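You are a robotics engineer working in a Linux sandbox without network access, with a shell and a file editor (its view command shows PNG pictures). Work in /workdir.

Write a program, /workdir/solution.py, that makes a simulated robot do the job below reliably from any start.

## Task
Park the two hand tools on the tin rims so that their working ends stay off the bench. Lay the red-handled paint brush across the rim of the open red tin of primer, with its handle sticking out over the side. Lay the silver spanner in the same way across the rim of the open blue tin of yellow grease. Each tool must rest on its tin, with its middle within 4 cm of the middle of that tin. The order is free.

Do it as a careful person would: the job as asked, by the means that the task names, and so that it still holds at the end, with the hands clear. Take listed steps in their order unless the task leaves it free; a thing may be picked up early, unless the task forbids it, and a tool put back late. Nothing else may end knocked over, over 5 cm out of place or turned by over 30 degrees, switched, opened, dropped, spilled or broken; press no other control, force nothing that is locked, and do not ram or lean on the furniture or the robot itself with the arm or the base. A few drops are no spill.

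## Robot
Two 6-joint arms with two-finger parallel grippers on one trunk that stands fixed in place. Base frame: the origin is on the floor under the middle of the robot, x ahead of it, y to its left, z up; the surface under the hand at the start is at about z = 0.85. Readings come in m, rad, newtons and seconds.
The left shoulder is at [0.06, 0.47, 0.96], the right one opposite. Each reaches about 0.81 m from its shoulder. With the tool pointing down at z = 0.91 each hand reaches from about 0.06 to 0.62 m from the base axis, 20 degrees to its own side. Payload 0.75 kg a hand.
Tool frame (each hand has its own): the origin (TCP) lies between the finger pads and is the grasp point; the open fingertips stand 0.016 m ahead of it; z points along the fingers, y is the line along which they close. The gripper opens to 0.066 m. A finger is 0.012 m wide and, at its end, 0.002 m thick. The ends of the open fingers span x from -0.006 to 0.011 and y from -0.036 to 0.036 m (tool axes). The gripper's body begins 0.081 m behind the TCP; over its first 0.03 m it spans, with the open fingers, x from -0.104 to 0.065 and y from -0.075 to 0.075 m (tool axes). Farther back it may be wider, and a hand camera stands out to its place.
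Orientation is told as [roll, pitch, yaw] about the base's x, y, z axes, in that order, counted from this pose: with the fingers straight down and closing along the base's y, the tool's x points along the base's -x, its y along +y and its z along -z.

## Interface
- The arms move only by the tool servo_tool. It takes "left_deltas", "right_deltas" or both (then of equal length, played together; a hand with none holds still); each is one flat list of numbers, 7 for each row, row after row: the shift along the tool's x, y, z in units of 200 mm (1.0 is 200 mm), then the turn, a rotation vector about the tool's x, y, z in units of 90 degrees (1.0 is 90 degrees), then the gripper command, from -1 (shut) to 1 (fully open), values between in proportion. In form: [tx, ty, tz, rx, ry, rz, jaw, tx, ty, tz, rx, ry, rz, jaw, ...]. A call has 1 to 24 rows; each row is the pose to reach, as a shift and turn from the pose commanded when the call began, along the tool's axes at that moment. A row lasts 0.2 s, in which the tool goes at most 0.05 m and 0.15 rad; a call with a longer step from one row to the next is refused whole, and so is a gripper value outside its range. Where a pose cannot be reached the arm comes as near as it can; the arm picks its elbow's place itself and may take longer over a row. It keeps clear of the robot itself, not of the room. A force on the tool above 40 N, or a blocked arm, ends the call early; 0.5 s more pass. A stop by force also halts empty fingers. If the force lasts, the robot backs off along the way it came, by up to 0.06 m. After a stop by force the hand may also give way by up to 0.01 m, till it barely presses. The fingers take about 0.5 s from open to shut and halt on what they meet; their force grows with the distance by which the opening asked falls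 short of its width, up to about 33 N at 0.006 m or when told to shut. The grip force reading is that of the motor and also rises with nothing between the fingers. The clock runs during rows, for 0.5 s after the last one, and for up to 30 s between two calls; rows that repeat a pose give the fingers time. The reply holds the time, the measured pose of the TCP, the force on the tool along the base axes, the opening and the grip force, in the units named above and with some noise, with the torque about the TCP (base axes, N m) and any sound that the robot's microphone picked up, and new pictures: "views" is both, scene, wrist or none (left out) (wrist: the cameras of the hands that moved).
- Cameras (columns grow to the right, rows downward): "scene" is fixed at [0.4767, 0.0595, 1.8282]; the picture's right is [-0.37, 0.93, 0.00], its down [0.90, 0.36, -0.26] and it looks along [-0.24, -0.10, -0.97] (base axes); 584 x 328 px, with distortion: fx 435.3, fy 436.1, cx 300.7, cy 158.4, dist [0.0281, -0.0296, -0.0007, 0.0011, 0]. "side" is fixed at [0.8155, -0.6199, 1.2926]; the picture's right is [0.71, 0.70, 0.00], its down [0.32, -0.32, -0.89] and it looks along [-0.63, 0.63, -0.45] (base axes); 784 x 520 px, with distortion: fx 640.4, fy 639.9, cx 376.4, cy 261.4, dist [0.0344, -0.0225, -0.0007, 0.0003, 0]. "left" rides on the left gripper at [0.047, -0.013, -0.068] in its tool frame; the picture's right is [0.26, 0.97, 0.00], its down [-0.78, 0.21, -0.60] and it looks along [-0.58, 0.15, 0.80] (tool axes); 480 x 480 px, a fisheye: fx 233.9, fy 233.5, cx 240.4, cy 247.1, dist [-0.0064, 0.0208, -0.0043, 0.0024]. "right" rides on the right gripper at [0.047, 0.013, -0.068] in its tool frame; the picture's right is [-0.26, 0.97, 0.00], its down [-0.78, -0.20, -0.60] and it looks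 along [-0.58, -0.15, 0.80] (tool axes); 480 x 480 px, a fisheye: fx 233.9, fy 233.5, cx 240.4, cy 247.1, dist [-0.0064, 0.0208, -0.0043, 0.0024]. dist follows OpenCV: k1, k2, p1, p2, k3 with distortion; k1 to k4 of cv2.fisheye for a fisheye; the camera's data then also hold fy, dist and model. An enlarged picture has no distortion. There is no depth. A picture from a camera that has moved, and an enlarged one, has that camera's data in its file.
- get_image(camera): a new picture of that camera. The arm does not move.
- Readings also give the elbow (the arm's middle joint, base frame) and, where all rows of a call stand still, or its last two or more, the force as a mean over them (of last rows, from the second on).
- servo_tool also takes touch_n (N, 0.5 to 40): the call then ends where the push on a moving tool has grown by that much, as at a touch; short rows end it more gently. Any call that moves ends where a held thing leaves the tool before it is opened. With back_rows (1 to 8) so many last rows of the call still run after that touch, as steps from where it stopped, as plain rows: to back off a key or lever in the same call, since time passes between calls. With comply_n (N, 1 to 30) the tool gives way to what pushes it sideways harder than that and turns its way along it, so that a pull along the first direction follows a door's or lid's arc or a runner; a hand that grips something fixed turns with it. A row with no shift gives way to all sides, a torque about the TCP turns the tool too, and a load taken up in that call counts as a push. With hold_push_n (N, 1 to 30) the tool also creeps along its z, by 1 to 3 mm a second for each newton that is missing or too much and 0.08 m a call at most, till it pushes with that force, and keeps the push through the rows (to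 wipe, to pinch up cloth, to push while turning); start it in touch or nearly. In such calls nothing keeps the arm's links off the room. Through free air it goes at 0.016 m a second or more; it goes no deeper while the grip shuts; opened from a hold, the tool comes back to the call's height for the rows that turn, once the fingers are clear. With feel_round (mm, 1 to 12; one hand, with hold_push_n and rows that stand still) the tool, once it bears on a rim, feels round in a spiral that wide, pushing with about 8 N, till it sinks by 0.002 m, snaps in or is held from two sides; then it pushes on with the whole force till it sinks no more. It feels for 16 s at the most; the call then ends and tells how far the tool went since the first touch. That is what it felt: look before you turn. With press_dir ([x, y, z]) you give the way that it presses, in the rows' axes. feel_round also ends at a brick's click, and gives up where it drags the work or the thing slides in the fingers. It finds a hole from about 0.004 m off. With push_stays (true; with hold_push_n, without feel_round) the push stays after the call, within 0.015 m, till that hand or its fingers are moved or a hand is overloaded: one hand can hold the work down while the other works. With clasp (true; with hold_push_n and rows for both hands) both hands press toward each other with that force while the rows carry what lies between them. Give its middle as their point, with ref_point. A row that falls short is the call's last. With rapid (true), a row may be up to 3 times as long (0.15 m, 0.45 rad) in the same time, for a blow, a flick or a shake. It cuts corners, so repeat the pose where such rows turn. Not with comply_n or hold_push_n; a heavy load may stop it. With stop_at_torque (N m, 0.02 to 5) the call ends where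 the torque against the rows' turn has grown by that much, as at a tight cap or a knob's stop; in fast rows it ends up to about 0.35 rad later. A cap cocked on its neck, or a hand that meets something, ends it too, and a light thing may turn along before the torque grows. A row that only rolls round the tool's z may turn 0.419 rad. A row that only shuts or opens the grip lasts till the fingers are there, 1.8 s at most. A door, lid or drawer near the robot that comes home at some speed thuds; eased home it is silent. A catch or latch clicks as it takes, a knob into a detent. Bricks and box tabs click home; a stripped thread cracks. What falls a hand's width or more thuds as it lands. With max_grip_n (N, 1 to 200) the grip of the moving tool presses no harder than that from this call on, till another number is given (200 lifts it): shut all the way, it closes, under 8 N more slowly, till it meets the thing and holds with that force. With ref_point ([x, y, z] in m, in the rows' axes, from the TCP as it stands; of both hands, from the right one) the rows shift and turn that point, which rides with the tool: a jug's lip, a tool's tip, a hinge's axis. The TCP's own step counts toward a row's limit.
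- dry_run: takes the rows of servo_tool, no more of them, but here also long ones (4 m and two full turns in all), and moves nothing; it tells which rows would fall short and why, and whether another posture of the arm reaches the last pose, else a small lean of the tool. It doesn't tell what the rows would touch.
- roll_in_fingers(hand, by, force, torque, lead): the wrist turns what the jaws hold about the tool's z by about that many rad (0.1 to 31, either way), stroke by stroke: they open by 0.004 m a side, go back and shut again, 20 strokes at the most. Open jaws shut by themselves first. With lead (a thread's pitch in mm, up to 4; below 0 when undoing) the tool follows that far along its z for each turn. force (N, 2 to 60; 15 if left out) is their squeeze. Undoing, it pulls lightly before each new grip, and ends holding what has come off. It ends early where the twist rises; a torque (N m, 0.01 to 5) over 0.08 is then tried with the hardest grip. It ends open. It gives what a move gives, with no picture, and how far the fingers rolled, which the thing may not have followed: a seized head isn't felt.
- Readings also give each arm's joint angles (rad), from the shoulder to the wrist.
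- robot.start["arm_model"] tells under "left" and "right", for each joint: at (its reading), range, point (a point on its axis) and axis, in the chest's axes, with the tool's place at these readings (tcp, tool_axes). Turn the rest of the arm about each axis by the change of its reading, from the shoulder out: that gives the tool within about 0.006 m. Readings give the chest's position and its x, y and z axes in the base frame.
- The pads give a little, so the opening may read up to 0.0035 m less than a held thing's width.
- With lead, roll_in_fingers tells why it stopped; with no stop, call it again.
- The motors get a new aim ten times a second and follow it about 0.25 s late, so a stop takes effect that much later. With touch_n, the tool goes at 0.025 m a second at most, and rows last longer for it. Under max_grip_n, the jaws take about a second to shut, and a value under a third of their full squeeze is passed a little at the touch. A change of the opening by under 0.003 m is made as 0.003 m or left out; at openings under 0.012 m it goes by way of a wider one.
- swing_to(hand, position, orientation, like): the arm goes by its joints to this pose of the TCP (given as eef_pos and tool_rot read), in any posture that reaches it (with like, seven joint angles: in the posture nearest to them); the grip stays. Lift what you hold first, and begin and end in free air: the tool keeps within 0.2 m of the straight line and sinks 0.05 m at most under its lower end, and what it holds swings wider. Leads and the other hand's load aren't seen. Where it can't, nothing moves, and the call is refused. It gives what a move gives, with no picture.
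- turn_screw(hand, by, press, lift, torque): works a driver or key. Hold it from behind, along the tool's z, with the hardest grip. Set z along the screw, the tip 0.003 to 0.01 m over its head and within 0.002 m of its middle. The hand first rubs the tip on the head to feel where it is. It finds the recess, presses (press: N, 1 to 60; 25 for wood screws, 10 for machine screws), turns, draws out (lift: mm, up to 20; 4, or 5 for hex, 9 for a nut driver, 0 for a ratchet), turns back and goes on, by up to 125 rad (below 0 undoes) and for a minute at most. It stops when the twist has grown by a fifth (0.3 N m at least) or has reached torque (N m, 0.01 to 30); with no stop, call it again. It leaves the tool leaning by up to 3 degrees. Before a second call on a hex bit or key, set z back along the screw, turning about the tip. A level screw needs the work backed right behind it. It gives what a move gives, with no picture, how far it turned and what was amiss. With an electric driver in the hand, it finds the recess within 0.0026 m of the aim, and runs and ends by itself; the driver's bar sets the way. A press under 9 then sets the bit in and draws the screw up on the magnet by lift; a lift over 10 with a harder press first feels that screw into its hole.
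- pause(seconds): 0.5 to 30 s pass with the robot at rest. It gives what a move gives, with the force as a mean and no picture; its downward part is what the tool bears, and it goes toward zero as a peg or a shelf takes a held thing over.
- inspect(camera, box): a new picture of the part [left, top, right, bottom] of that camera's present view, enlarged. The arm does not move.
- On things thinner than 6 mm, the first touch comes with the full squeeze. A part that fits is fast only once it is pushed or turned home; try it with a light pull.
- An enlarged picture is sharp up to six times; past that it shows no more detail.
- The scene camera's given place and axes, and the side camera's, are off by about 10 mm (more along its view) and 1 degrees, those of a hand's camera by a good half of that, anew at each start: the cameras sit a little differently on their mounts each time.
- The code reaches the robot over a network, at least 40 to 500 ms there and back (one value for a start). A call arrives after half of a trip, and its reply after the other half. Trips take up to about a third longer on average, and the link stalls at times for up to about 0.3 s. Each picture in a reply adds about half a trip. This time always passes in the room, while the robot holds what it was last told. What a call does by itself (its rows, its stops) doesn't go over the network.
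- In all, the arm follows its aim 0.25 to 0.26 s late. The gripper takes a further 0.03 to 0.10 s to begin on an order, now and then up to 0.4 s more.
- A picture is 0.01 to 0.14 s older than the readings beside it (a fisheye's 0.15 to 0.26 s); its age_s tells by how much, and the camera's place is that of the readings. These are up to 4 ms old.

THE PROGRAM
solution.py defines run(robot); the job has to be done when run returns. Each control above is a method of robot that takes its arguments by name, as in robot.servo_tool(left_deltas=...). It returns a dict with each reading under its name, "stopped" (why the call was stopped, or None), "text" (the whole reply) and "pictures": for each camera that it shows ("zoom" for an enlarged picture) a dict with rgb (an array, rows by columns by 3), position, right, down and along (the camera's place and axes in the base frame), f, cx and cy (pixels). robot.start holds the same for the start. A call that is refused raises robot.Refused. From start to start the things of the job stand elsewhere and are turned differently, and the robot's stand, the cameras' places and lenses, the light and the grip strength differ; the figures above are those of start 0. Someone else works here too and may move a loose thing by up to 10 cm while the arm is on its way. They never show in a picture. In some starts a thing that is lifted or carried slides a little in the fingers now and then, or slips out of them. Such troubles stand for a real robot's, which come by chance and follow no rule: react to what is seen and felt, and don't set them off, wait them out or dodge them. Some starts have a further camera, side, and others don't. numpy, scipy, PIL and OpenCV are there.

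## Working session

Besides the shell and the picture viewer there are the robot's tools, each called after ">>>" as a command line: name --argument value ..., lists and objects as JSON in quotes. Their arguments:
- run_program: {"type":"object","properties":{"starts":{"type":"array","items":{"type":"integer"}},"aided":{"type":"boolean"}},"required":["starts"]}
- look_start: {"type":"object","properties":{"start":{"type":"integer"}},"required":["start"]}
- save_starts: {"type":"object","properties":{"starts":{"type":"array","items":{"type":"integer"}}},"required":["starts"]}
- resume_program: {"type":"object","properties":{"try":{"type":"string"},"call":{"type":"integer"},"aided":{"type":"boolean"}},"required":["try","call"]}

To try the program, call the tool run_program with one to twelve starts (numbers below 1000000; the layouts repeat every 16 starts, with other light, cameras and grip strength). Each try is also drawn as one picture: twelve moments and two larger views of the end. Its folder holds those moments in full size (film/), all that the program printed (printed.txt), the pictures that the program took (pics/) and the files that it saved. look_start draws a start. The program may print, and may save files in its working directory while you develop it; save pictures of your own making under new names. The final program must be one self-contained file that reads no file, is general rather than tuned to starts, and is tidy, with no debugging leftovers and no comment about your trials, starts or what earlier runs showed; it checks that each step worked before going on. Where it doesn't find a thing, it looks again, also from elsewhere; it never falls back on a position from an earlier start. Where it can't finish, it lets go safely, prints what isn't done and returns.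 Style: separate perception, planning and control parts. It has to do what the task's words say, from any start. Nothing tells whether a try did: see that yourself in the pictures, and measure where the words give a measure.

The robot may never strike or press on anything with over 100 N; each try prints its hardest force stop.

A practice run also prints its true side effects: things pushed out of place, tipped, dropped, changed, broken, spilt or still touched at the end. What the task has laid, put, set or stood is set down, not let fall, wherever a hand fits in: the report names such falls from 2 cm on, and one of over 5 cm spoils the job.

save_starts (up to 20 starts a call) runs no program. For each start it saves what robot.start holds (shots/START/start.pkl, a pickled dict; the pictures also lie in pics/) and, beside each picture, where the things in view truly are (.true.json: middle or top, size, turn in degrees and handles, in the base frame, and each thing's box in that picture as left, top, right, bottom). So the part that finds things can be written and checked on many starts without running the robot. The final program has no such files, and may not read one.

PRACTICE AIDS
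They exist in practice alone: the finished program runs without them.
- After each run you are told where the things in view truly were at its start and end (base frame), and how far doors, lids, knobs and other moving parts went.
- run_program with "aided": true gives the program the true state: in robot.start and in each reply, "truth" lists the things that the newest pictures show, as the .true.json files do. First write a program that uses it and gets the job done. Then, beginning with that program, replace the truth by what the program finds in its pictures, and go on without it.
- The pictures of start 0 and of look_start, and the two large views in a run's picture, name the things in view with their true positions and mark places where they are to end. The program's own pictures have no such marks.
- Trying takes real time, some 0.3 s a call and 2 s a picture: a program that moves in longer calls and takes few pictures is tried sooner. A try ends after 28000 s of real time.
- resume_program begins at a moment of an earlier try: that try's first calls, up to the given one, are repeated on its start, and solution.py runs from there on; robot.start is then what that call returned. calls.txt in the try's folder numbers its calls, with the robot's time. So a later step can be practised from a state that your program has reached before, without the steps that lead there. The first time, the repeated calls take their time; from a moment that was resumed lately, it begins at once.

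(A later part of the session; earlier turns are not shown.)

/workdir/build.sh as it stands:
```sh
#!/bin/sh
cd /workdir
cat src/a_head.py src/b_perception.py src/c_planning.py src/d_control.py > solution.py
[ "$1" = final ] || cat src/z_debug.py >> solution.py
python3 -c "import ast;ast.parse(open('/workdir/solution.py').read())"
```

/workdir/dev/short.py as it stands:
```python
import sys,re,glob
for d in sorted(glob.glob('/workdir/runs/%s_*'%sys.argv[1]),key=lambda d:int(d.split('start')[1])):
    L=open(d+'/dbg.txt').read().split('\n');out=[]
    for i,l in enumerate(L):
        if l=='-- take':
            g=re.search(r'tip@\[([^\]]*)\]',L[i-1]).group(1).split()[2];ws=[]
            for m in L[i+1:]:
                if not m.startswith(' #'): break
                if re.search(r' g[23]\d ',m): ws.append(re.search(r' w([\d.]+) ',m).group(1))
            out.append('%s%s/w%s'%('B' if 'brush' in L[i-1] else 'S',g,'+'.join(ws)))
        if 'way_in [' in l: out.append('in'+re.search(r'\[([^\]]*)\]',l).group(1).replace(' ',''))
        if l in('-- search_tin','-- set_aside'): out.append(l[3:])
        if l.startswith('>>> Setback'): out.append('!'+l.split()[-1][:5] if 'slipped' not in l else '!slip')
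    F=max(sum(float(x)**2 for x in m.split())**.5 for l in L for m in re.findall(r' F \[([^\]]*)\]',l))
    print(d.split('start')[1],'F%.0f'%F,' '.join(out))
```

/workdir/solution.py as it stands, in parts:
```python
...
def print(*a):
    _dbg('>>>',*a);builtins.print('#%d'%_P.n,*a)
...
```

>>> run_program --starts '[0,3,8,13]' --aided true

```text
start 0: the program ran to its end; ended at 274 s after 168 calls; force stops 0; side effects: none; picture: runs/024_start0/film.png
truly, at the start (base frame, m): paint brush middle [0.403, 0.089, 0.858], turned 0.0 degrees; open primer tin middle [0.384, 0.25, 0.87], turned 62.0 degrees; seventeen millimetre spanner middle [0.389, -0.269, 0.854], turned -137.0 degrees; open grease tin middle [0.355, -0.046, 0.87], turned 121.0 degrees; bronze slide plate middle [0.575, -0.131, 0.854], turned -92.0 degrees; spatter shield middle [0.535, -0.32, 0.851], turned -87.0 degrees; sanding block middle [0.395, 0.409, 0.865], turned -98.0 degrees; bare stop plate middle [0.575, 0.129, 0.854], turned -88.0 degrees; oversprayed earth plate middle [0.575, 0.409, 0.852], turned -94.0 degrees
truly, at the end (base frame, m): paint brush middle [0.393, 0.251, 0.898], turned 1.0 degrees; open primer tin middle [0.384, 0.25, 0.87], turned 62.0 degrees; seventeen millimetre spanner middle [0.356, -0.046, 0.892], turned -121.0 degrees; open grease tin middle [0.355, -0.046, 0.87], turned 121.0 degrees; sanding block middle [0.395, 0.409, 0.865], turned -98.0 degrees; job card middle [0.475, -0.58, 0.851], turned -86.0 degrees; spatter shield middle [0.535, -0.32, 0.851], turned -87.0 degrees; wire brush middle [0.395, 0.72, 0.87], turned -86.0 degrees; oversprayed earth plate middle [0.575, 0.409, 0.852], turned -94.0 degrees
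truly, parts that move: screws drawer slides from 0 (shut) to 464 (open) mm: 0 at the start, 0 to 0 on the way, 0 at the end; anti-spatter spray trigger turns from 0 (shut) to 20 (open) degrees: -0 at the start, -0 to -0 on the way, -0 at the end; bolts drawer slides from 0 (shut) to 464 (open) mm: 0 at the start, 0 to 0 on the way, 0 at the end
#24 FAKED TIN [0.1 0.  0. ]
#82 FAKED TIN [-0.1 -0.1  0. ]
#83 Setback: the spanner slipped out of the fingers.
#98 Setback: the spanner has moved.
#168 [True, True]

start 3: the program ran to its end; ended at 265 s after 179 calls; force stops 0; side effects: none; picture: runs/024_start3/film.png
truly, at the start (base frame, m): paint brush middle [0.325, 0.101, 0.858], turned -33.0 degrees; open primer tin middle [0.323, 0.273, 0.87], turned 90.0 degrees; seventeen millimetre spanner middle [0.32, -0.392, 0.854], turned 112.0 degrees; open grease tin middle [0.316, -0.168, 0.87], turned 18.0 degrees; bare stop plate middle [0.525, 0.133, 0.854], turned -88.0 degrees; sanding block middle [0.345, 0.413, 0.865], turned -98.0 degrees; spatter shield middle [0.485, -0.32, 0.851], turned -87.0 degrees; bronze slide plate middle [0.525, -0.127, 0.854], turned -92.0 degrees; oversprayed earth plate middle [0.525, 0.413, 0.852], turned -94.0 degrees
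truly, at the end (base frame, m): paint brush middle [0.341, 0.269, 0.898], turned -26.0 degrees; open primer tin middle [0.323, 0.273, 0.87], turned 90.0 degrees; seventeen millimetre spanner middle [0.317, -0.166, 0.892], turned 153.0 degrees; open grease tin middle [0.316, -0.168, 0.87], turned 18.0 degrees; sanding block middle [0.345, 0.413, 0.865], turned -98.0 degrees; job card middle [0.425, -0.58, 0.851], turned -86.0 degrees; spatter shield middle [0.485, -0.32, 0.851], turned -87.0 degrees; oversprayed earth plate middle [0.525, 0.413, 0.852], turned -94.0 degrees; wire brush middle [0.345, 0.72, 0.87], turned -86.0 degrees; rusty foot plate middle [0.525, 0.673, 0.854], turned -87.0 degrees; job card middle [0.425, -0.75, 0.851], turned -93.0 degrees; bare stop plate middle [0.525, 0.133, 0.854], turned -88.0 degrees
truly, parts that move: screws drawer slides from 0 (shut) to 464 (open) mm: 0 at the start, 0 to 0 on the way, 0 at the end; bolts drawer slides from 0 (shut) to 464 (open) mm: 0 at the start, 0 to 0 on the way, 0 at the end
#26 FAKED TIN [0.1 0.  0. ]
#27 Setback: the paint brush slipped out of the fingers.
#58 Setback: the paint brush slipped out of the fingers.
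#139 FAKED TIN [-0.1 -0.1  0. ]
#179 [True, True]

start 8: the program ran to its end; ended at 188 s after 123 calls; force stops 0; side effects: none; picture: runs/024_start8/film.png
truly, at the start (base frame, m): paint brush middle [0.338, 0.178, 0.858], turned -141.0 degrees; open primer tin middle [0.362, 0.342, 0.87], turned 9.0 degrees; seventeen millimetre spanner middle [0.342, -0.273, 0.854], turned -106.0 degrees; open grease tin middle [0.308, -0.07, 0.87], turned -15.0 degrees; bare stop plate middle [0.525, 0.197, 0.854], turned -88.0 degrees; bronze slide plate middle [0.525, -0.063, 0.854], turned -92.0 degrees; spatter shield middle [0.485, -0.27, 0.851], turned -87.0 degrees; sanding block middle [0.345, 0.477, 0.865], turned -98.0 degrees; oversprayed earth plate middle [0.525, 0.477, 0.852], turned -94.0 degrees; grease pad middle [0.74, -0.03, 0.866]
truly, at the end (base frame, m): paint brush middle [0.355, 0.328, 0.898], turned -117.0 degrees; open primer tin middle [0.362, 0.342, 0.87], turned 9.0 degrees; seventeen millimetre spanner middle [0.307, -0.074, 0.892], turned -89.0 degrees; open grease tin middle [0.308, -0.07, 0.87], turned -15.0 degrees; sanding block middle [0.345, 0.477, 0.865], turned -98.0 degrees; job card middle [0.425, -0.53, 0.851], turned -86.0 degrees; oversprayed earth plate middle [0.525, 0.477, 0.852], turned -94.0 degrees; spatter shield middle [0.485, -0.27, 0.851], turned -87.0 degrees; wire brush middle [0.345, 0.77, 0.87], turned -86.0 degrees; job card middle [0.425, -0.7, 0.851], turned -93.0 degrees; bare stop plate middle [0.525, 0.197, 0.854], turned -88.0 degrees
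truly, parts that move: screws drawer slides from 0 (shut) to 464 (open) mm: 0 at the start, 0 to 0 on the way, 0 at the end; bolts drawer slides from 0 (shut) to 464 (open) mm: 0 at the start, 0 to 0 on the way, 0 at the end
#24 FAKED TIN [0.1 0.  0. ]
#84 FAKED TIN [-0.1 -0.1  0. ]
#123 [True, True]

start 13: the program ran to its end; ended at 341 s after 246 calls; force stops 0; side effects: none; picture: runs/024_start13/film.png
truly, at the start (base frame, m): paint brush middle [0.335, 0.15, 0.858], turned 158.0 degrees; open primer tin middle [0.37, 0.294, 0.87], turned -90.0 degrees; seventeen millimetre spanner middle [0.375, -0.29, 0.854], turned 79.0 degrees; open grease tin middle [0.319, 0.001, 0.87], turned 157.0 degrees; bronze slide plate middle [0.525, -0.111, 0.854], turned -92.0 degrees; bare stop plate middle [0.525, 0.149, 0.854], turned -88.0 degrees; sanding block middle [0.345, 0.429, 0.865], turned -98.0 degrees; spatter shield middle [0.485, -0.32, 0.851], turned -87.0 degrees; oversprayed earth plate middle [0.525, 0.429, 0.852], turned -94.0 degrees
truly, at the end (base frame, m): paint brush middle [0.362, 0.292, 0.898], turned -179.0 degrees; open primer tin middle [0.37, 0.294, 0.87], turned -90.0 degrees; seventeen millimetre spanner middle [0.32, -0.002, 0.892], turned 114.0 degrees; open grease tin middle [0.319, 0.001, 0.87], turned 157.0 degrees; sanding block middle [0.345, 0.429, 0.865], turned -98.0 degrees; job card middle [0.425, -0.58, 0.851], turned -86.0 degrees; spatter shield middle [0.485, -0.32, 0.851], turned -87.0 degrees; oversprayed earth plate middle [0.525, 0.429, 0.852], turned -94.0 degrees; wire brush middle [0.345, 0.72, 0.87], turned -86.0 degrees; rusty foot plate middle [0.525, 0.689, 0.854], turned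 -87.0 degrees; bare stop plate middle [0.525, 0.149, 0.854], turned -88.0 degrees; job card middle [0.425, -0.75, 0.851], turned -93.0 degrees
truly, parts that move: screws drawer slides from 0 (shut) to 464 (open) mm: 0 at the start, 0 to 0 on the way, 0 at the end; anti-spatter spray trigger turns from 0 (shut) to 20 (open) degrees: -0 at the start, -0 to -0 on the way, -0 at the end; bolts drawer slides from 0 (shut) to 464 (open) mm: 0 at the start, 0 to 0 on the way, 0 at the end
#24 FAKED TIN [0.1 0.  0. ]
#35 Setback: the primer tin is no longer where it was.
#146 FAKED TIN [-0.1 -0.1  0. ]
#147 Setback: the spanner slipped out of the fingers.
#177 Setback: the spanner slipped out of the fingers.
#246 [True, True]
```

```bash
cd /workdir && python3 dev/short.py 024; sed -n '/FAKED TIN/,/-- survey/p' runs/024_start13/dbg.txt | head -40 | cut -c1-170; python3 dev/replay.py 2 024_start13:28,30,32,34
```

```text
0 F28 B2.1/w21.6 S0.3/w13.3 !slip !moved S0.1/w13.3
3 F21 B2.7/w21.6 !slip B1.4/w21.6 !slip B2.2/w24.7 S0.4/w13.3
8 F20 B1.7/w23.2 S0.6/w13.1
13 F33 B2.5/w21.4 search_tin !was. set_aside B1.8/w21.2 S1.9/w13.3 !slip S1.2/w13.1 !slip S0.2/w13.3
>>> FAKED TIN [0.1 0.  0. ]
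    way_in None 0.0s
-- bring_over_tin
 #25 t44 l n7 cmd [364.8 132.  944.4] [-23   0   0] lag [ -1.4   1.9 -16.1] F [ -2   2 -10] w21.4 g32  
 #26 t45 l n3 cmd [364.8 132.  961.5] [-23   0   0] lag [ -0.7   0.9 -15.7] F [-2  1 -9] w21.4 g32  
   027_left fol t brush: p [335 146 936] h157 sl-0.4 s0.96 v0.61 tip@[-30.2  -0.2   2.6] rel2 | true [333 152 935] y159 t2 
 #28 t48 l n13 cmd [482.1 333.9 940.5] [10  2 -4] lag [-2.5 -1.1  0.4] F [-17   4  -4] w21.2 g32  
   029_left fol mer tin: none | true [370 294 870] y-90 t0 
   029_left loc mer tin: none | true [370 294 870] y-90 t0 
   029_left fol t brush: p [449 326 931] h-170 sl0.8 s0.76 v0.41 tip@[-30.1  -0.2   2.5] rel2 | true [444 327 931] y-169 t5 1.6s
-- search_tin
 #30 t52 l n7 cmd [589.9 353.2 970.5] [10  2 -4] lag [-0.6 -2.4 -1.3] F [-31   5  -9] w21.4 g32  
   031_left fol mer tin: none | true [370 294 870] y-90 t0 
   031_left loc mer tin: none | true [370 294 870] y-90 t0 
   031_left fol t brush: p [558 344 960] h-170 sl0.8 s0.87 v0.61 tip@[-30.3  -0.3   2.7] rel2 | true [553 344 959] y-168 t5 
 #32 t54 l n7 cmd [515.3 431.  970.5] [10  2 -4] lag [  0.4  -2.7 -13.3] F [22 -1  2] w21.2 g32  
   033_left fol mer tin: none | true [370 294 870] y-90 t0 
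   033_left loc mer tin: none | true [370 294 870] y-90 t0 
   033_left fol t brush: p [484 421 946] h-170 sl-1.8 s0.77 v0.64 tip@[-30.2  -0.4   2.7] rel6 | true [478 421 946] y-168 t4 1.6s
 #34 t59 l n10 cmd [547.2 254.2 970.5] [10  2 -4] lag [-0.7  1.5 -0.7] F [-26  10  -8] w21.2 g32  
   035_left fol mer tin: none | true [370 294 870] y-90 t0 
   035_left loc mer tin: none | true [370 294 870] y-90 t0 
   035_left fol t brush: p [515 248 957] h-170 sl-3.9 s0.82 v0.61 tip@[-30.4  -0.2   3.2] rel7 | true [510 250 956] y-168 t4 
>>> Setback: the primer tin is no longer where it was.
-- set_aside
 #36 t63 l n12 cmd [367.4 132.4 942. ] [-23   5  -4] lag [  1.1   0.3 -11.7] F [ 16 -15   1] w21.2 g32  
   037_left fol t brush: p [337 145 920] h157 sl-0.3 s0.99 v0.65 tip@[-30.3  -0.2   3.1] rel6 | true [335 151 919] y159 t3 
 #38 t65 l n5 cmd [366.2 131.1 907.6] [-23   5  -3] lag [ 2.1 -1.2  5.5] F [ 4 -2  6] w21.2 g33  
-- feel_down
 #39 t66 l n2 cmd [366.2 131.1 905.6] [-23   5  -3] lag [ 1.7 -1.3  6. ] F [ 3 -3  6] w21.2 g32  
 #40 t67 l n2 cmd [366.2 131.1 903.6] [-23   5  -3] lag [ 1.6 -1.5  5.3] F [ 2 -3  6] w21.2 g32  
 #41 t68 l n2 cmd [366.2 131.1 901.6] [-23   5  -3] lag [ 2.  -1.5  5.8] F [ 4 -3  5] w21.2 g32  
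 #42 t68 l n2 cmd [366.2 131.1 899.6] [-23   5  -3] lag [ 1.9 -1.7  5.9] F [ 4 -2  6] w21.2 g32  
 #43 t70 l n2 cmd [366.2 131.1 897.6] [-23   5  -3] lag [ 1.6 -1.1  4.8] F [ 4 -4  5] w21.2 g32  
 #44 t70 l n2 cmd [366.2 131.1 895.6] [-23   5  -3] lag [ 1.8 -1.4  5.2] F [ 4 -3  6] w21.2 g32  
 #45 t72 l n2 cmd [366.2 131.1 893.6] [-23   5  -3] lag [ 1.6 -1.2  5.4] F [ 3 -3  5] w21.2 g31  
 #46 t72 l n2 cmd [366.2 131.1 891.6] [-23   5  -3] lag [ 1.8 -1.3  5.7] F [ 4 -3  5] w21.2 g32  
 #47 t74 l n2 cmd [366.2 131.1 889.6] [-23   5  -3] lag [ 1.8 -1.4  5.8] F [ 3 -3  5] w21.2 g32  
 #48 t74 l n2 cmd [366.2 131.1 887.6] [-23   5  -3] lag [ 1.6 -1.3  6. ] F [ 3 -3  5] w21.2 g32  
 #49 t76 l n2 cmd [366.2 131.1 885.6] [-23   5  -3] lag [ 1.8 -1.6  5.5] F [ 4 -3  5] w21.2 g32  Traceback (most recent call last):
  File "/workdir/dev/replay.py", line 39, in <module>
    c=int(sys.argv[1]);cv2.imwrite('/workdir/dev/v.png',tile(ims,c,1700//c,1700//c)[...,::-1])
                       ~~~~~~~~~~~^^^^^^^^^^^^^^^^^^^^^^^^^^^^^^^^^^^^^^^^^^^^^^^^^^^^^^^^^^^^
cv2.error: OpenCV(4.12.0) /io/opencv/modules/imgcodecs/src/loadsave.cpp:1146: error: (-215:Assertion failed) !_img.empty() in function 'imwrite'
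```

```bash
cd /workdir && ./build.sh final && awk 'length>120{print FILENAME": "FNR}' solution.py; python3 -m pyflakes solution.py 2>&1 | head; python3 - <<'E'
import ast,re,collections
src=open('/workdir/solution.py').read();t=ast.parse(src)
names=[n.name for n in ast.walk(t) if isinstance(n,(ast.FunctionDef,ast.ClassDef))]
names+=[x.id for n in t.body if isinstance(n,ast.Assign) for tg in n.targets for x in ast.walk(tg) if isinstance(x,ast.Name)]
names+=[n.attr for n in ast.walk(t) if isinstance(n,ast.Attribute) and isinstance(n.ctx,ast.Store)]
print([n for n in set(names) if len(re.findall(r'\b'+n+r'\b',src))<2 and not n.startswith('__')])
print(len(src.split('\n')),'lines;',[l for l in src.split('\n') if re.search(r'open\(|pickle|truth|debug|TODO|\brun \d|start \d',l)])
E
grep -n "#" solution.py; cp -r src src_v4; cp solution.py solution_v4.py
```

```text
python3.13: No module named pyflakes
[]
1177 lines; []
21:TIP_AHEAD = 0.016           # fingertips beyond the TCP
75:# ---------------------------------------------------------------- perception
77:SURE = 0.6                  # support from which a sighting is believed
78:SURE_OF_TIN = 0.8           # more for a tin in a new place, since any blob of its colour fits a circle in part
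79:GRAIN = 0.0007              # detail finer than this is not in the outline models
109:        self.trust = np.where(self.colours == "dark", 0.4, 1.0)     # glare greys what is dark, and shadows mimic it
111:        self.footprint = self.points[::3] * [1, 2, 0]               # with room for fingers at its sides
280:    support: float          # share of the outline in view that the picture bears out
281:    in_view: float          # share of the outline in view
449:    # A tool may hide part of a tin, so the tins are only guessed at first, and settled once the tools are known.
460:# ------------------------------------------------------------------ planning
462:TIP = np.array([0.001, 0.0, TIP_AHEAD])     # between the fingertips, in the tool frame
463:CARRY_GAP = 0.028                           # under a carried tool, above what it passes
464:HOVER_GAP = 0.10                            # under the fingertips at the first close look
465:EDGE_ROOM = 0.07                            # from a tool that is lifted high to the bench's edge
466:LEAST_SPARE = 0.022                         # nearer to full stretch the joints' friction reads as a large force
474:    tip_gap: float      # fingertips above the tool's underside; below zero they feel for the bench
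475:    holds: tuple        # places to pinch: (x along the tool, its width there, cost)
542:    flip: float         # 0 or pi between the tool's heading and the hand's yaw
565:        room = abs(room)        # fingertips that hardly dip under the rim may also stand inside it
706:# ------------------------------------------------------------------- control
708:ATTEMPTS = 8                # for each tool in each round
709:EMPTY = 0.007               # shut fingers that read less than this hold nothing
711:# Places and attitudes (yaw, pitch, roll) of the left hand; the right hand takes their mirror images.
728:    home: Pose              # where it lay
780:                self.reach.full -= 0.01     # friction may have stopped it: stretch less from now on
814:        slack = np.clip(0.014 - self.lag, 0.010, 0.030)     # what friction may swallow before the hand moves
827:        # Take the push off; the joints' friction keeps the hand in its place.
1168:    # The second round makes sure that one tool has stayed in its place while the other was handled.
```

>>> run_program --starts '[1001,1002,1003,1004,1005,1006,1007,1008,1009,1010,1011,1012]'

```text
start 1001: the program ran to its end; ended at 321 s after 234 calls; force stops 0; side effects: none; picture: runs/025_start1001/film.png
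truly, at the start (base frame, m): paint brush middle [0.353, 0.189, 0.858], turned 0.0 degrees; open primer tin middle [0.374, 0.306, 0.87], turned -9.0 degrees; seventeen millimetre spanner middle [0.347, -0.324, 0.854], turned 64.0 degrees; open grease tin middle [0.349, 0.024, 0.87], turned 168.0 degrees; bronze slide plate middle [0.525, -0.031, 0.854], turned -92.0 degrees; bare stop plate middle [0.525, 0.229, 0.854], turned -88.0 degrees; spatter shield middle [0.485, -0.32, 0.851], turned -87.0 degrees; sanding block middle [0.345, 0.509, 0.865], turned -98.0 degrees; oversprayed earth plate middle [0.525, 0.509, 0.852], turned -94.0 degrees; grease pad middle [0.74, -0.08, 0.866]
truly, at the end (base frame, m): paint brush middle [0.389, 0.311, 0.898], turned 12.0 degrees; open primer tin middle [0.374, 0.306, 0.87], turned -9.0 degrees; seventeen millimetre spanner middle [0.35, 0.027, 0.892], turned 78.0 degrees; open grease tin middle [0.349, 0.024, 0.87], turned 168.0 degrees; sanding block middle [0.345, 0.509, 0.865], turned -98.0 degrees; job card middle [0.425, -0.58, 0.851], turned -86.0 degrees; spatter shield middle [0.485, -0.32, 0.851], turned -87.0 degrees; oversprayed earth plate middle [0.525, 0.509, 0.852], turned -94.0 degrees; wire brush middle [0.345, 0.72, 0.87], turned -86.0 degrees; bare stop plate middle [0.525, 0.229, 0.854], turned -88.0 degrees; job card middle [0.425, -0.75, 0.851], turned -93.0 degrees
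truly, parts that move: screws drawer slides from 0 (shut) to 464 (open) mm: 0 at the start, 0 to 0 on the way, 0 at the end; anti-spatter spray trigger turns from 0 (shut) to 20 (open) degrees: -0 at the start, -0 to -0 on the way, -0 at the end
Setback: the paint brush slipped out of the fingers.
Setback: the paint brush slipped out of the fingers.
Setback: the paint brush is no longer where it was.
The paint brush rests across the primer tin.
The spanner rests across the grease tin.

start 1002: the program ran to its end; ended at 190 s after 138 calls; force stops 0; side effects: none; picture: runs/025_start1002/film.png
truly, at the start (base frame, m): paint brush middle [0.303, 0.124, 0.858], turned 0.0 degrees; open primer tin middle [0.261, 0.267, 0.87], turned 26.0 degrees; seventeen millimetre spanner middle [0.259, -0.301, 0.854], turned 98.0 degrees; open grease tin middle [0.245, 0.018, 0.87], turned 87.0 degrees; bronze slide plate middle [0.475, -0.096, 0.854], turned -92.0 degrees; bare stop plate middle [0.475, 0.164, 0.854], turned -88.0 degrees; spatter shield middle [0.435, -0.37, 0.851], turned -87.0 degrees; sanding block middle [0.295, 0.444, 0.865], turned -98.0 degrees; grease pad middle [0.69, -0.13, 0.866]; oversprayed earth plate middle [0.475, 0.444, 0.852], turned -94.0 degrees
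truly, at the end (base frame, m): paint brush middle [0.271, 0.272, 0.898], turned 10.0 degrees; open primer tin middle [0.261, 0.267, 0.87], turned 26.0 degrees; seventeen millimetre spanner middle [0.243, 0.019, 0.892], turned 124.0 degrees; open grease tin middle [0.245, 0.018, 0.87], turned 87.0 degrees; sanding block middle [0.295, 0.444, 0.865], turned -98.0 degrees; spatter shield middle [0.435, -0.37, 0.851], turned -87.0 degrees; oversprayed earth plate middle [0.475, 0.444, 0.852], turned -94.0 degrees; job card middle [0.375, -0.63, 0.851], turned -86.0 degrees; bare stop plate middle [0.475, 0.164, 0.854], turned -88.0 degrees; anti-spatter spray trigger middle [0.735, -0.333, 1.075], turned to -0.0 degrees (shut 0.0, open 20.0)
truly, parts that move: anti-spatter spray trigger turns from 0 (shut) to 20 (open) degrees: -0 at the start, -0 to -0 on the way, -0 at the end; screws drawer slides from 0 (shut) to 464 (open) mm: 0 at the start, 0 to 0 on the way, 0 at the end
Setback: the spanner has moved.
The paint brush rests across the primer tin.
The spanner rests across the grease tin.

start 1003: the program ran to its end; ended at 331 s after 228 calls; force stops 0; side effects: none; picture: runs/025_start1003/film.png
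truly, at the start (base frame, m): paint brush middle [0.279, 0.097, 0.858], turned 27.0 degrees; open primer tin middle [0.276, 0.256, 0.87], turned -156.0 degrees; seventeen millimetre spanner middle [0.231, -0.341, 0.854], turned -97.0 degrees; open grease tin middle [0.324, -0.103, 0.87], turned 75.0 degrees; bare stop plate middle [0.475, 0.172, 0.854], turned -88.0 degrees; bronze slide plate middle [0.475, -0.088, 0.854], turned -92.0 degrees; spatter shield middle [0.435, -0.27, 0.851], turned -87.0 degrees; grease pad middle [0.69, -0.03, 0.866]; sanding block middle [0.295, 0.452, 0.865], turned -98.0 degrees; oversprayed earth plate middle [0.475, 0.452, 0.852], turned -94.0 degrees; job card middle [0.375, -0.53, 0.851], turned -86.0 degrees; anti-spatter spray trigger middle [0.735, -0.233, 1.075], turned to -0.0 degrees (shut 0.0, open 20.0)
truly, at the end (base frame, m): paint brush middle [0.284, 0.263, 0.898], turned 43.0 degrees; open primer tin middle [0.276, 0.256, 0.87], turned -156.0 degrees; seventeen millimetre spanner middle [0.324, -0.104, 0.892], turned -73.0 degrees; open grease tin middle [0.324, -0.103, 0.87], turned 75.0 degrees; sanding block middle [0.295, 0.452, 0.865], turned -98.0 degrees; job card middle [0.375, -0.53, 0.851], turned -86.0 degrees; oversprayed earth plate middle [0.475, 0.452, 0.852], turned -94.0 degrees; spatter shield middle [0.435, -0.27, 0.851], turned -87.0 degrees; job card middle [0.375, -0.7, 0.851], turned -93.0 degrees; bare stop plate middle [0.475, 0.172, 0.854], turned -88.0 degrees; rusty foot plate middle [0.475, 0.712, 0.854], turned -87.0 degrees
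truly, parts that move: anti-spatter spray trigger turns from 0 (shut) to 20 (open) degrees: -0 at the start, -0 to -0 on the way, -0 at the end; screws drawer slides from 0 (shut) to 464 (open) mm: 0 at the start, 0 to 0 on the way, 0 at the end; bolts drawer slides from 0 (shut) to 464 (open) mm: 0 at the start, 0 to 0 on the way, 0 at the end
Setback: the paint brush slipped out of the fingers.
Setback: the paint brush slipped out of the fingers.
Setback: the spanner slipped out of the fingers.
Setback: the spanner slipped out of the fingers.
The paint brush rests across the primer tin.
The spanner rests across the grease tin.

start 1004: the program ran to its end; ended at 209 s after 133 calls; force stops 0; side effects: none; picture: runs/025_start1004/film.png
truly, at the start (base frame, m): paint brush middle [0.272, 0.078, 0.858], turned 91.0 degrees; open primer tin middle [0.322, 0.266, 0.87], turned -81.0 degrees; seventeen millimetre spanner middle [0.281, -0.213, 0.854], turned -89.0 degrees; open grease tin middle [0.392, -0.068, 0.87], turned 14.0 degrees; bare stop plate middle [0.525, 0.123, 0.854], turned -88.0 degrees; bronze slide plate middle [0.525, -0.137, 0.854], turned -92.0 degrees; spatter shield middle [0.485, -0.32, 0.851], turned -87.0 degrees; sanding block middle [0.345, 0.403, 0.865], turned -98.0 degrees; oversprayed earth plate middle [0.525, 0.403, 0.852], turned -94.0 degrees; grease pad middle [0.74, -0.08, 0.866]
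truly, at the end (base frame, m): paint brush middle [0.319, 0.273, 0.898], turned 111.0 degrees; open primer tin middle [0.322, 0.266, 0.87], turned -81.0 degrees; seventeen millimetre spanner middle [0.391, -0.069, 0.892], turned -82.0 degrees; open grease tin middle [0.392, -0.068, 0.87], turned 14.0 degrees; sanding block middle [0.345, 0.403, 0.865], turned -98.0 degrees; job card middle [0.425, -0.58, 0.851], turned -86.0 degrees; spatter shield middle [0.485, -0.32, 0.851], turned -87.0 degrees; oversprayed earth plate middle [0.525, 0.403, 0.852], turned -94.0 degrees; wire brush middle [0.345, 0.72, 0.87], turned -86.0 degrees; rusty foot plate middle [0.525, 0.663, 0.854], turned -87.0 degrees; job card middle [0.425, -0.75, 0.851], turned -93.0 degrees; bronze slide plate middle [0.525, -0.137, 0.854], turned -92.0 degrees
truly, parts that move: screws drawer slides from 0 (shut) to 464 (open) mm: 0 at the start, 0 to 0 on the way, 0 at the end; anti-spatter spray trigger turns from 0 (shut) to 20 (open) degrees: -0 at the start, -0 to -0 on the way, -0 at the end
Setback: the paint brush has moved.
The paint brush rests across the primer tin.
The spanner rests across the grease tin.

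start 1005: the program ran to its end; ended at 174 s after 123 calls; force stops 0; side effects: none; picture: runs/025_start1005/film.png
truly, at the start (base frame, m): paint brush middle [0.335, 0.15, 0.858], turned 158.0 degrees; open primer tin middle [0.37, 0.294, 0.87], turned -90.0 degrees; seventeen millimetre spanner middle [0.375, -0.29, 0.854], turned 79.0 degrees; open grease tin middle [0.319, 0.001, 0.87], turned 157.0 degrees; bronze slide plate middle [0.525, -0.111, 0.854], turned -92.0 degrees; spatter shield middle [0.485, -0.32, 0.851], turned -87.0 degrees; bare stop plate middle [0.525, 0.149, 0.854], turned -88.0 degrees; sanding block middle [0.345, 0.429, 0.865], turned -98.0 degrees; oversprayed earth plate middle [0.525, 0.429, 0.852], turned -94.0 degrees; grease pad middle [0.74, -0.08, 0.866]
truly, at the end (base frame, m): paint brush middle [0.363, 0.295, 0.898], turned 171.0 degrees; open primer tin middle [0.37, 0.294, 0.87], turned -90.0 degrees; seventeen millimetre spanner middle [0.321, -0.005, 0.892], turned 113.0 degrees; open grease tin middle [0.319, 0.001, 0.87], turned 157.0 degrees; sanding block middle [0.345, 0.429, 0.865], turned -98.0 degrees; job card middle [0.425, -0.58, 0.851], turned -86.0 degrees; spatter shield middle [0.485, -0.32, 0.851], turned -87.0 degrees; oversprayed earth plate middle [0.525, 0.429, 0.852], turned -94.0 degrees; wire brush middle [0.345, 0.72, 0.87], turned -86.0 degrees; rusty foot plate middle [0.525, 0.689, 0.854], turned -87.0 degrees; bare stop plate middle [0.525, 0.149, 0.854], turned -88.0 degrees; job card middle [0.425, -0.75, 0.851], turned -93.0 degrees
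truly, parts that move: screws drawer slides from 0 (shut) to 464 (open) mm: 0 at the start, 0 to 0 on the way, 0 at the end; anti-spatter spray trigger turns from 0 (shut) to 20 (open) degrees: -0 at the start, -0 to -0 on the way, -0 at the end
The paint brush rests across the primer tin.
The spanner rests across the grease tin.

start 1006: the program ran to its end; ended at 353 s after 209 calls; force stops 0; side effects: none; picture: runs/025_start1006/film.png
truly, at the start (base frame, m): paint brush middle [0.33, 0.222, 0.858], turned -151.0 degrees; open primer tin middle [0.37, 0.366, 0.87], turned -90.0 degrees; seventeen millimetre spanner middle [0.331, -0.17, 0.854], turned -123.0 degrees; open grease tin middle [0.301, 0.067, 0.87], turned -171.0 degrees; bronze slide plate middle [0.525, -0.039, 0.854], turned -92.0 degrees; bare stop plate middle [0.525, 0.221, 0.854], turned -88.0 degrees; sanding block middle [0.345, 0.501, 0.865], turned -98.0 degrees; oversprayed earth plate middle [0.525, 0.501, 0.852], turned -94.0 degrees; spatter shield middle [0.485, -0.32, 0.851], turned -87.0 degrees
truly, at the end (base frame, m): paint brush middle [0.367, 0.361, 0.898], turned -129.0 degrees; open primer tin middle [0.37, 0.366, 0.87], turned -90.0 degrees; seventeen millimetre spanner middle [0.302, 0.07, 0.892], turned -119.0 degrees; open grease tin middle [0.301, 0.067, 0.87], turned -171.0 degrees; sanding block middle [0.345, 0.501, 0.865], turned -98.0 degrees; job card middle [0.425, -0.58, 0.851], turned -86.0 degrees; spatter shield middle [0.485, -0.32, 0.851], turned -87.0 degrees; oversprayed earth plate middle [0.525, 0.501, 0.852], turned -94.0 degrees; wire brush middle [0.345, 0.72, 0.87], turned -86.0 degrees; bare stop plate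 middle [0.525, 0.221, 0.854], turned -88.0 degrees; job card middle [0.425, -0.75, 0.851], turned -93.0 degrees
truly, parts that move: screws drawer slides from 0 (shut) to 464 (open) mm: 0 at the start, 0 to 0 on the way, 0 at the end
Setback: the paint brush slipped out of the fingers.
Setback: the paint brush has moved.
Setback: the spanner slipped out of the fingers.
The paint brush rests across the primer tin.
The spanner rests across the grease tin.

start 1007: the program ran to its end; ended at 206 s after 130 calls; force stops 0; side effects: none; picture: runs/025_start1007/film.png
truly, at the start (base frame, m): paint brush middle [0.353, 0.244, 0.858], turned 0.0 degrees; open primer tin middle [0.369, 0.356, 0.87], turned -90.0 degrees; seventeen millimetre spanner middle [0.317, -0.122, 0.854], turned 68.0 degrees; open grease tin middle [0.318, 0.116, 0.87], turned -92.0 degrees; bare stop plate middle [0.525, 0.284, 0.854], turned -88.0 degrees; sanding block middle [0.345, 0.564, 0.865], turned -98.0 degrees; bronze slide plate middle [0.525, 0.024, 0.854], turned -92.0 degrees; oversprayed earth plate middle [0.525, 0.564, 0.852], turned -94.0 degrees; spatter shield middle [0.485, -0.27, 0.851], turned -87.0 degrees; wire brush middle [0.345, 0.77, 0.87], turned -86.0 degrees
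truly, at the end (base frame, m): paint brush middle [0.378, 0.359, 0.898], turned 11.0 degrees; open primer tin middle [0.369, 0.356, 0.87], turned -90.0 degrees; seventeen millimetre spanner middle [0.317, 0.119, 0.892], turned 80.0 degrees; open grease tin middle [0.318, 0.116, 0.87], turned -92.0 degrees; sanding block middle [0.345, 0.564, 0.865], turned -98.0 degrees; job card middle [0.425, -0.53, 0.851], turned -86.0 degrees; spatter shield middle [0.485, -0.27, 0.851], turned -87.0 degrees; bare stop plate middle [0.525, 0.284, 0.854], turned -88.0 degrees; oversprayed earth plate middle [0.525, 0.564, 0.852], turned -94.0 degrees; job card middle [0.425, -0.7, 0.851], turned -93.0 degrees; wire brush middle [0.345, 0.77, 0.87], turned -86.0 degrees
truly, parts that move: screws drawer slides from 0 (shut) to 464 (open) mm: 0 at the start, 0 to 0 on the way, 0 at the end; bolts drawer slides from 0 (shut) to 464 (open) mm: 0 at the start, 0 to 0 on the way, 0 at the end
Setback: the spanner has moved.
The paint brush rests across the primer tin.
The spanner rests across the grease tin.

start 1008: the program ran to its end; ended at 216 s after 138 calls; force stops 0; side effects: none; picture: runs/025_start1008/film.png
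truly, at the start (base frame, m): paint brush middle [0.403, 0.089, 0.858], turned 0.0 degrees; open primer tin middle [0.384, 0.25, 0.87], turned 62.0 degrees; seventeen millimetre spanner middle [0.389, -0.269, 0.854], turned -137.0 degrees; open grease tin middle [0.355, -0.046, 0.87], turned 121.0 degrees; bronze slide plate middle [0.575, -0.131, 0.854], turned -92.0 degrees; spatter shield middle [0.535, -0.32, 0.851], turned -87.0 degrees; bare stop plate middle [0.575, 0.129, 0.854], turned -88.0 degrees; sanding block middle [0.395, 0.409, 0.865], turned -98.0 degrees; job card middle [0.475, -0.58, 0.851], turned -86.0 degrees
truly, at the end (base frame, m): paint brush middle [0.39, 0.259, 0.898], turned 22.0 degrees; open primer tin middle [0.384, 0.25, 0.87], turned 62.0 degrees; seventeen millimetre spanner middle [0.354, -0.046, 0.892], turned -111.0 degrees; open grease tin middle [0.355, -0.046, 0.87], turned 121.0 degrees; sanding block middle [0.395, 0.409, 0.865], turned -98.0 degrees; job card middle [0.475, -0.58, 0.851], turned -86.0 degrees; spatter shield middle [0.535, -0.32, 0.851], turned -87.0 degrees; wire brush middle [0.395, 0.72, 0.87], turned -86.0 degrees; oversprayed earth plate middle [0.575, 0.409, 0.852], turned -94.0 degrees
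truly, parts that move: screws drawer slides from 0 (shut) to 464 (open) mm: 0 at the start, 0 to 0 on the way, 0 at the end
Setback: the paint brush has moved.
The paint brush rests across the primer tin.
The spanner rests across the grease tin.

start 1009: the program ran to its end; ended at 227 s after 133 calls; force stops 0; side effects: none; picture: runs/025_start1009/film.png
truly, at the start (base frame, m): paint brush middle [0.353, 0.24, 0.858], turned 0.0 degrees; open primer tin middle [0.306, 0.358, 0.87], turned 120.0 degrees; seventeen millimetre spanner middle [0.342, -0.121, 0.854], turned 176.0 degrees; open grease tin middle [0.387, 0.041, 0.87], turned 26.0 degrees; bronze slide plate middle [0.525, 0.02, 0.854], turned -92.0 degrees; bare stop plate middle [0.525, 0.28, 0.854], turned -88.0 degrees; sanding block middle [0.345, 0.56, 0.865], turned -98.0 degrees; spatter shield middle [0.485, -0.27, 0.851], turned -87.0 degrees; oversprayed earth plate middle [0.525, 0.56, 0.852], turned -94.0 degrees
truly, at the end (base frame, m): paint brush middle [0.316, 0.357, 0.898], turned 7.0 degrees; open primer tin middle [0.306, 0.358, 0.87], turned 120.0 degrees; seventeen millimetre spanner middle [0.38, 0.046, 0.892], turned -127.0 degrees; open grease tin middle [0.387, 0.041, 0.87], turned 26.0 degrees; sanding block middle [0.345, 0.56, 0.865], turned -98.0 degrees; job card middle [0.425, -0.53, 0.851], turned -86.0 degrees; spatter shield middle [0.485, -0.27, 0.851], turned -87.0 degrees; oversprayed earth plate middle [0.525, 0.56, 0.852], turned -94.0 degrees; bare stop plate middle [0.525, 0.28, 0.854], turned -88.0 degrees; job card middle [0.425, -0.7, 0.851], turned -93.0 degrees
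truly, parts that move: anti-spatter spray trigger turns from 0 (shut) to 20 (open) degrees: -0 at the start, -0 to -0 on the way, -0 at the end; screws drawer slides from 0 (shut) to 464 (open) mm: 0 at the start, 0 to 0 on the way, 0 at the end
Setback: the spanner has moved.
The paint brush rests across the primer tin.
The spanner rests across the grease tin.

start 1010: the program ran to its end; ended at 202 s after 131 calls; force stops 0; side effects: none; picture: runs/025_start1010/film.png
truly, at the start (base frame, m): paint brush middle [0.403, 0.057, 0.858], turned 0.0 degrees; open primer tin middle [0.423, 0.195, 0.87], turned -76.0 degrees; seventeen millimetre spanner middle [0.368, -0.278, 0.854], turned -30.0 degrees; open grease tin middle [0.384, -0.057, 0.87], turned 90.0 degrees; bare stop plate middle [0.575, 0.097, 0.854], turned -88.0 degrees; bronze slide plate middle [0.575, -0.163, 0.854], turned -92.0 degrees; sanding block middle [0.395, 0.377, 0.865], turned -98.0 degrees; spatter shield middle [0.535, -0.37, 0.851], turned -87.0 degrees; oversprayed earth plate middle [0.575, 0.377, 0.852], turned -94.0 degrees
truly, at the end (base frame, m): paint brush middle [0.437, 0.194, 0.898], turned 16.0 degrees; open primer tin middle [0.423, 0.195, 0.87], turned -76.0 degrees; seventeen millimetre spanner middle [0.383, -0.057, 0.892], turned -8.0 degrees; open grease tin middle [0.384, -0.057, 0.87], turned 90.0 degrees; sanding block middle [0.395, 0.377, 0.865], turned -98.0 degrees; wire brush middle [0.395, 0.67, 0.87], turned -86.0 degrees; spatter shield middle [0.535, -0.37, 0.851], turned -87.0 degrees; job card middle [0.475, -0.63, 0.851], turned -86.0 degrees; oversprayed earth plate middle [0.575, 0.377, 0.852], turned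 -94.0 degrees; rusty foot plate middle [0.575, 0.637, 0.854], turned -87.0 degrees
Setback: the paint brush has moved.
The paint brush rests across the primer tin.
The spanner rests across the grease tin.

start 1011: the program ran to its end; ended at 217 s after 160 calls; force stops 0; side effects: none; picture: runs/025_start1011/film.png
truly, at the start (base frame, m): paint brush middle [0.325, 0.101, 0.858], turned -33.0 degrees; open primer tin middle [0.323, 0.273, 0.87], turned 90.0 degrees; seventeen millimetre spanner middle [0.32, -0.392, 0.854], turned 112.0 degrees; open grease tin middle [0.316, -0.168, 0.87], turned 18.0 degrees; bare stop plate middle [0.525, 0.133, 0.854], turned -88.0 degrees; bronze slide plate middle [0.525, -0.127, 0.854], turned -92.0 degrees; spatter shield middle [0.485, -0.32, 0.851], turned -87.0 degrees; sanding block middle [0.345, 0.413, 0.865], turned -98.0 degrees; oversprayed earth plate middle [0.525, 0.413, 0.852], turned -94.0 degrees
truly, at the end (base frame, m): paint brush middle [0.334, 0.274, 0.898], turned -26.0 degrees; open primer tin middle [0.323, 0.273, 0.87], turned 90.0 degrees; seventeen millimetre spanner middle [0.315, -0.17, 0.892], turned 134.0 degrees; open grease tin middle [0.316, -0.168, 0.87], turned 18.0 degrees; sanding block middle [0.345, 0.413, 0.865], turned -98.0 degrees; job card middle [0.425, -0.58, 0.851], turned -86.0 degrees; spatter shield middle [0.485, -0.32, 0.851], turned -87.0 degrees; oversprayed earth plate middle [0.525, 0.413, 0.852], turned -94.0 degrees; wire brush middle [0.345, 0.72, 0.87], turned -86.0 degrees; rusty foot plate middle [0.525, 0.673, 0.854], turned -87.0 degrees; job card middle [0.425, -0.75, 0.851], turned -93.0 degrees; bare stop plate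 middle [0.525, 0.133, 0.854], turned -88.0 degrees
truly, parts that move: screws drawer slides from 0 (shut) to 464 (open) mm: 0 at the start, 0 to 0 on the way, 0 at the end; bolts drawer slides from 0 (shut) to 464 (open) mm: 0 at the start, 0 to 0 on the way, 0 at the end
Setback: the paint brush slipped out of the fingers.
Setback: the spanner has moved.
The paint brush rests across the primer tin.
The spanner rests across the grease tin.

start 1012: the program ran to its end; ended at 374 s after 267 calls; force stops 0; side effects: none; picture: runs/025_start1012/film.png
truly, at the start (base frame, m): paint brush middle [0.303, 0.176, 0.858], turned 0.0 degrees; open primer tin middle [0.259, 0.344, 0.87], turned -99.0 degrees; seventeen millimetre spanner middle [0.268, -0.208, 0.854], turned -121.0 degrees; open grease tin middle [0.252, 0.013, 0.87], turned 27.0 degrees; bronze slide plate middle [0.475, -0.044, 0.854], turned -92.0 degrees; bare stop plate middle [0.475, 0.216, 0.854], turned -88.0 degrees; spatter shield middle [0.435, -0.32, 0.851], turned -87.0 degrees; sanding block middle [0.295, 0.496, 0.865], turned -98.0 degrees; grease pad middle [0.69, -0.08, 0.866]; oversprayed earth plate middle [0.475, 0.496, 0.852], turned -94.0 degrees
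truly, at the end (base frame, m): paint brush middle [0.268, 0.352, 0.898], turned 17.0 degrees; open primer tin middle [0.259, 0.344, 0.87], turned -99.0 degrees; seventeen millimetre spanner middle [0.251, 0.015, 0.892], turned -121.0 degrees; open grease tin middle [0.252, 0.013, 0.87], turned 27.0 degrees; sanding block middle [0.295, 0.496, 0.865], turned -98.0 degrees; spatter shield middle [0.435, -0.32, 0.851], turned -87.0 degrees; job card middle [0.375, -0.58, 0.851], turned -86.0 degrees; oversprayed earth plate middle [0.475, 0.496, 0.852], turned -94.0 degrees; wire brush middle [0.295, 0.72, 0.87], turned -86.0 degrees; bare stop plate middle [0.475, 0.216, 0.854], turned -88.0 degrees; job card middle [0.375, -0.75, 0.851], turned -93.0 degrees
truly, parts that move: screws drawer slides from 0 (shut) to 464 (open) mm: 0 at the start, 0 to 0 on the way, 0 at the end
Setback: the spanner did not get over the grease tin.
Setback: the spanner does not rest on the middle of the grease tin.
The paint brush rests across the primer tin.
The spanner rests across the grease tin.
```

View /workdir/runs/025_start1012/film.png

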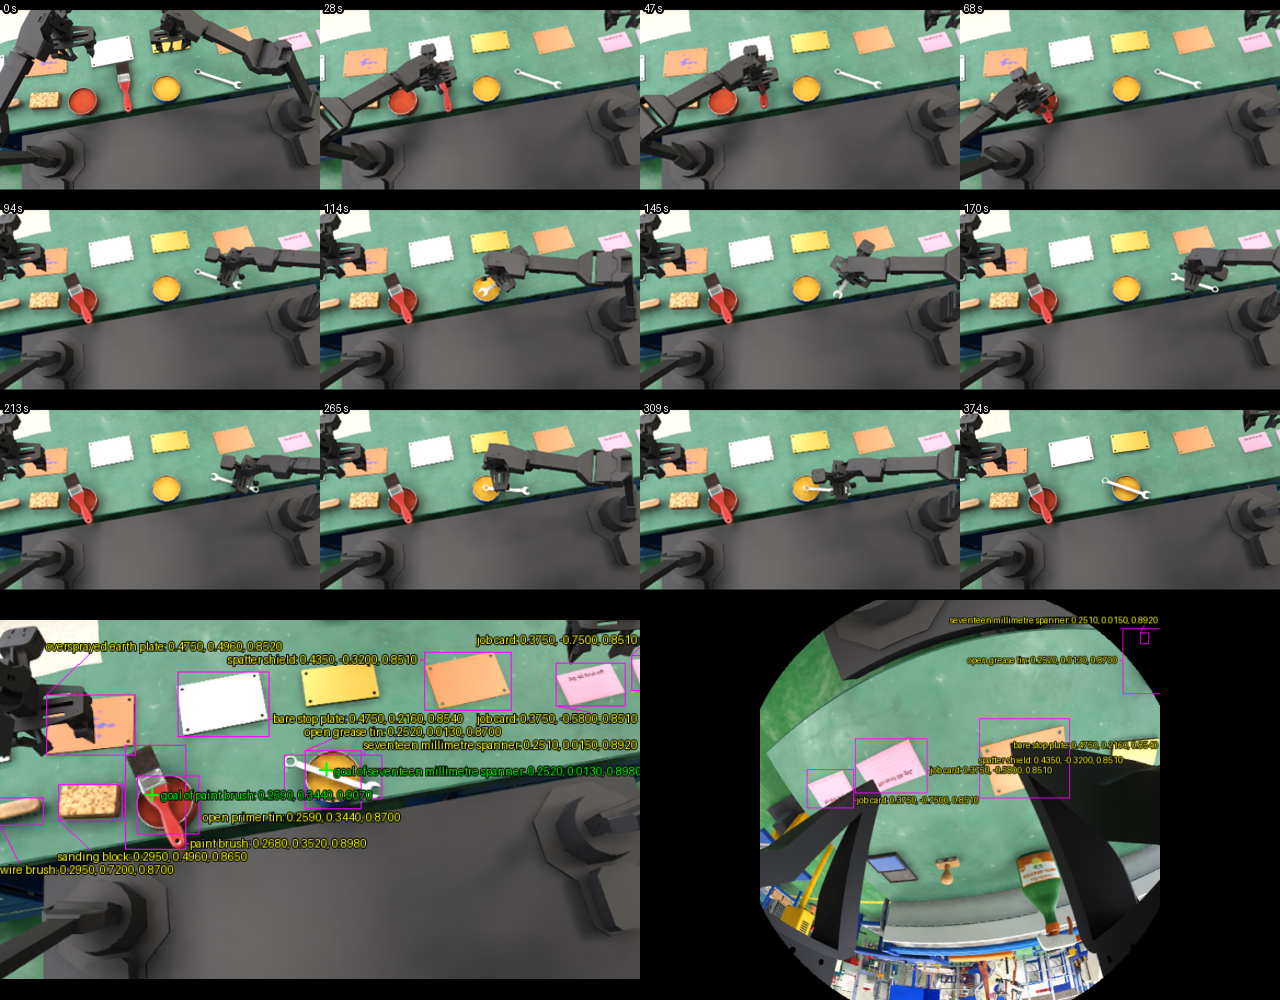

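```bash
cd /workdir && ls runs/025_start1012/ runs/025_start1012/pics | grep -v json | tr '\n' ' '; grep -n get_image runs/025_start1012/calls.txt | tr '\n' ';' | cut -c1-3000; head -5 runs/025_start1012/calls.txt | cut -c1-200; cat dev/mont.py
```

```text
runs/025_start1012/: calls.txt film film.png pics printed.txt solution.py  runs/025_start1012/pics: 000_left.png 000_right.png 000_scene.png 000_side.png 004_left.png 005_right.png 010_left.png 014_left.png 016_left.png 018_left.png 020_left.png 030_left.png 032_left.png 036_left.png 039_left.png 041_left.png 060_left.png 067_left.png 071_right.png 074_right.png 077_right.png 079_right.png 082_right.png 092_right.png 094_right.png 098_right.png 102_right.png 104_right.png 107_right.png 111_right.png 113_right.png 115_right.png 117_right.png 120_right.png 122_right.png 126_right.png 158_left.png 159_right.png 163_right.png 167_right.png 169_right.png 171_right.png 181_right.png 183_right.png 187_right.png 190_right.png 192_right.png 194_right.png 198_right.png 200_right.png 202_right.png 218_right.png 226_left.png 229_left.png 231_right.png 235_right.png 237_right.png 240_right.png 242_right.png 244_right.png 246_right.png 248_right.png 261_right.png 263_right.png 266_right.png 268_right.png 270_right.png 289_right.png 297_left.png 300_left.png 304_left.png 3:3 6.4 s get_image;4:4 13.0 s get_image;7:7 23.8 s get_image;10:10 27.7 s get_image;12:12 29.2 s get_image;14:14 30.6 s get_image;16:16 31.9 s get_image;24:24 39.5 s get_image;26:26 42.8 s get_image;29:29 47.8 s get_image;31:31 52.0 s get_image;33:33 53.3 s get_image;49:49 68.9 s get_image;55:55 77.3 s get_image;58:58 85.8 s get_image;60:60 88.3 s get_image;63:63 91.2 s get_image;65:65 92.7 s get_image;67:67 94.0 s get_image;76:76 102.7 s get_image;78:78 104.3 s get_image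;81:81 108.0 s get_image;84:84 115.8 s get_image;86:86 118.1 s get_image;88:88 120.1 s get_image;91:91 128.8 s get_image;93:93 130.8 s get_image;95:95 132.7 s get_image;97:97 135.1 s get_image;99:99 137.3 s get_image;101:101 139.2 s get_image;104:104 148.4 s get_image;132:132 184.3 s get_image;133:133 190.2 s get_image;136:136 199.7 s get_image;139:139 203.1 s get_image;141:141 204.5 s get_image;143:143 205.7 s get_image;152:152 214.4 s get_image;154:154 216.0 s get_image;158:158 220.8 s get_image;160:160 225.9 s get_image;162:162 227.9 s get_image;164:164 229.9 s get_image;167:167 238.5 s get_image;169:169 240.5 s get_image;171:171 242.3 s get_image;186:186 257.5 s get_image;193:193 271.5 s get_image;196:196 278.4 s get_image;197:197 283.9 s get_image;200:200 293.9 s get_image;202:202 296.1 s get_image;205:205 298.8 s get_image;207:207 300.3 s get_image;209:209 301.6 s get_image;211:211 302.8 s get_image;213:213 304.0 s get_image;225:225 315.6 s get_image;227:227 317.2 s get_image;230:230 320.8 s get_image;232:232 323.3 s get_image;234:234 325.1 s get_image;252:252 343.2 s get_image;259:259 357.2 s get_image;262:262 362.5 s get_image;265:265 368.7 s get_image;
1 3.7 s servo_tool
2 6.3 s servo_tool
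3 6.4 s get_image
4 13.0 s get_image
5 21.4 s servo_tool
import pickle,numpy as np,cv2,sys
def tile(ims,cols,w,h):
    rows=(len(ims)+cols-1)//cols
    out=np.zeros((rows*h,cols*w,3),np.uint8)
    for i,(lab,im) in enumerate(ims):
        s=min(w/im.shape[1],h/im.shape[0])
        im=cv2.resize(im,None,fx=s,fy=s,interpolation=cv2.INTER_AREA if s<1 else cv2.INTER_CUBIC)[:h,:w]
        im=np.ascontiguousarray(im)
        cv2.putText(im,str(lab),(4,16),0,0.5,(255,255,0),2)
        out[(i//cols)*h:(i//cols)*h+im.shape[0],(i%cols)*w:(i%cols)*w+im.shape[1]]=im
    return out
if __name__=='__main__':
  for cam,w,h,c in (('scene',584,340,3),('side',520,345,3),('left',440,440,4),('right',440,440,4)):
    for part in (0,1):
        ims=[]
        for s in range(part*9 if c==3 else part*8,(part*9+9) if c==3 else part*8+8):
            d=pickle.load(open(f'shots/{s}/start.pkl','rb'))
            ims.append((s,d['pictures'][cam]['rgb']))
        cv2.imwrite(f'dev/m_{cam}{part}.png',tile(ims,c,w,h)[...,::-1])
```

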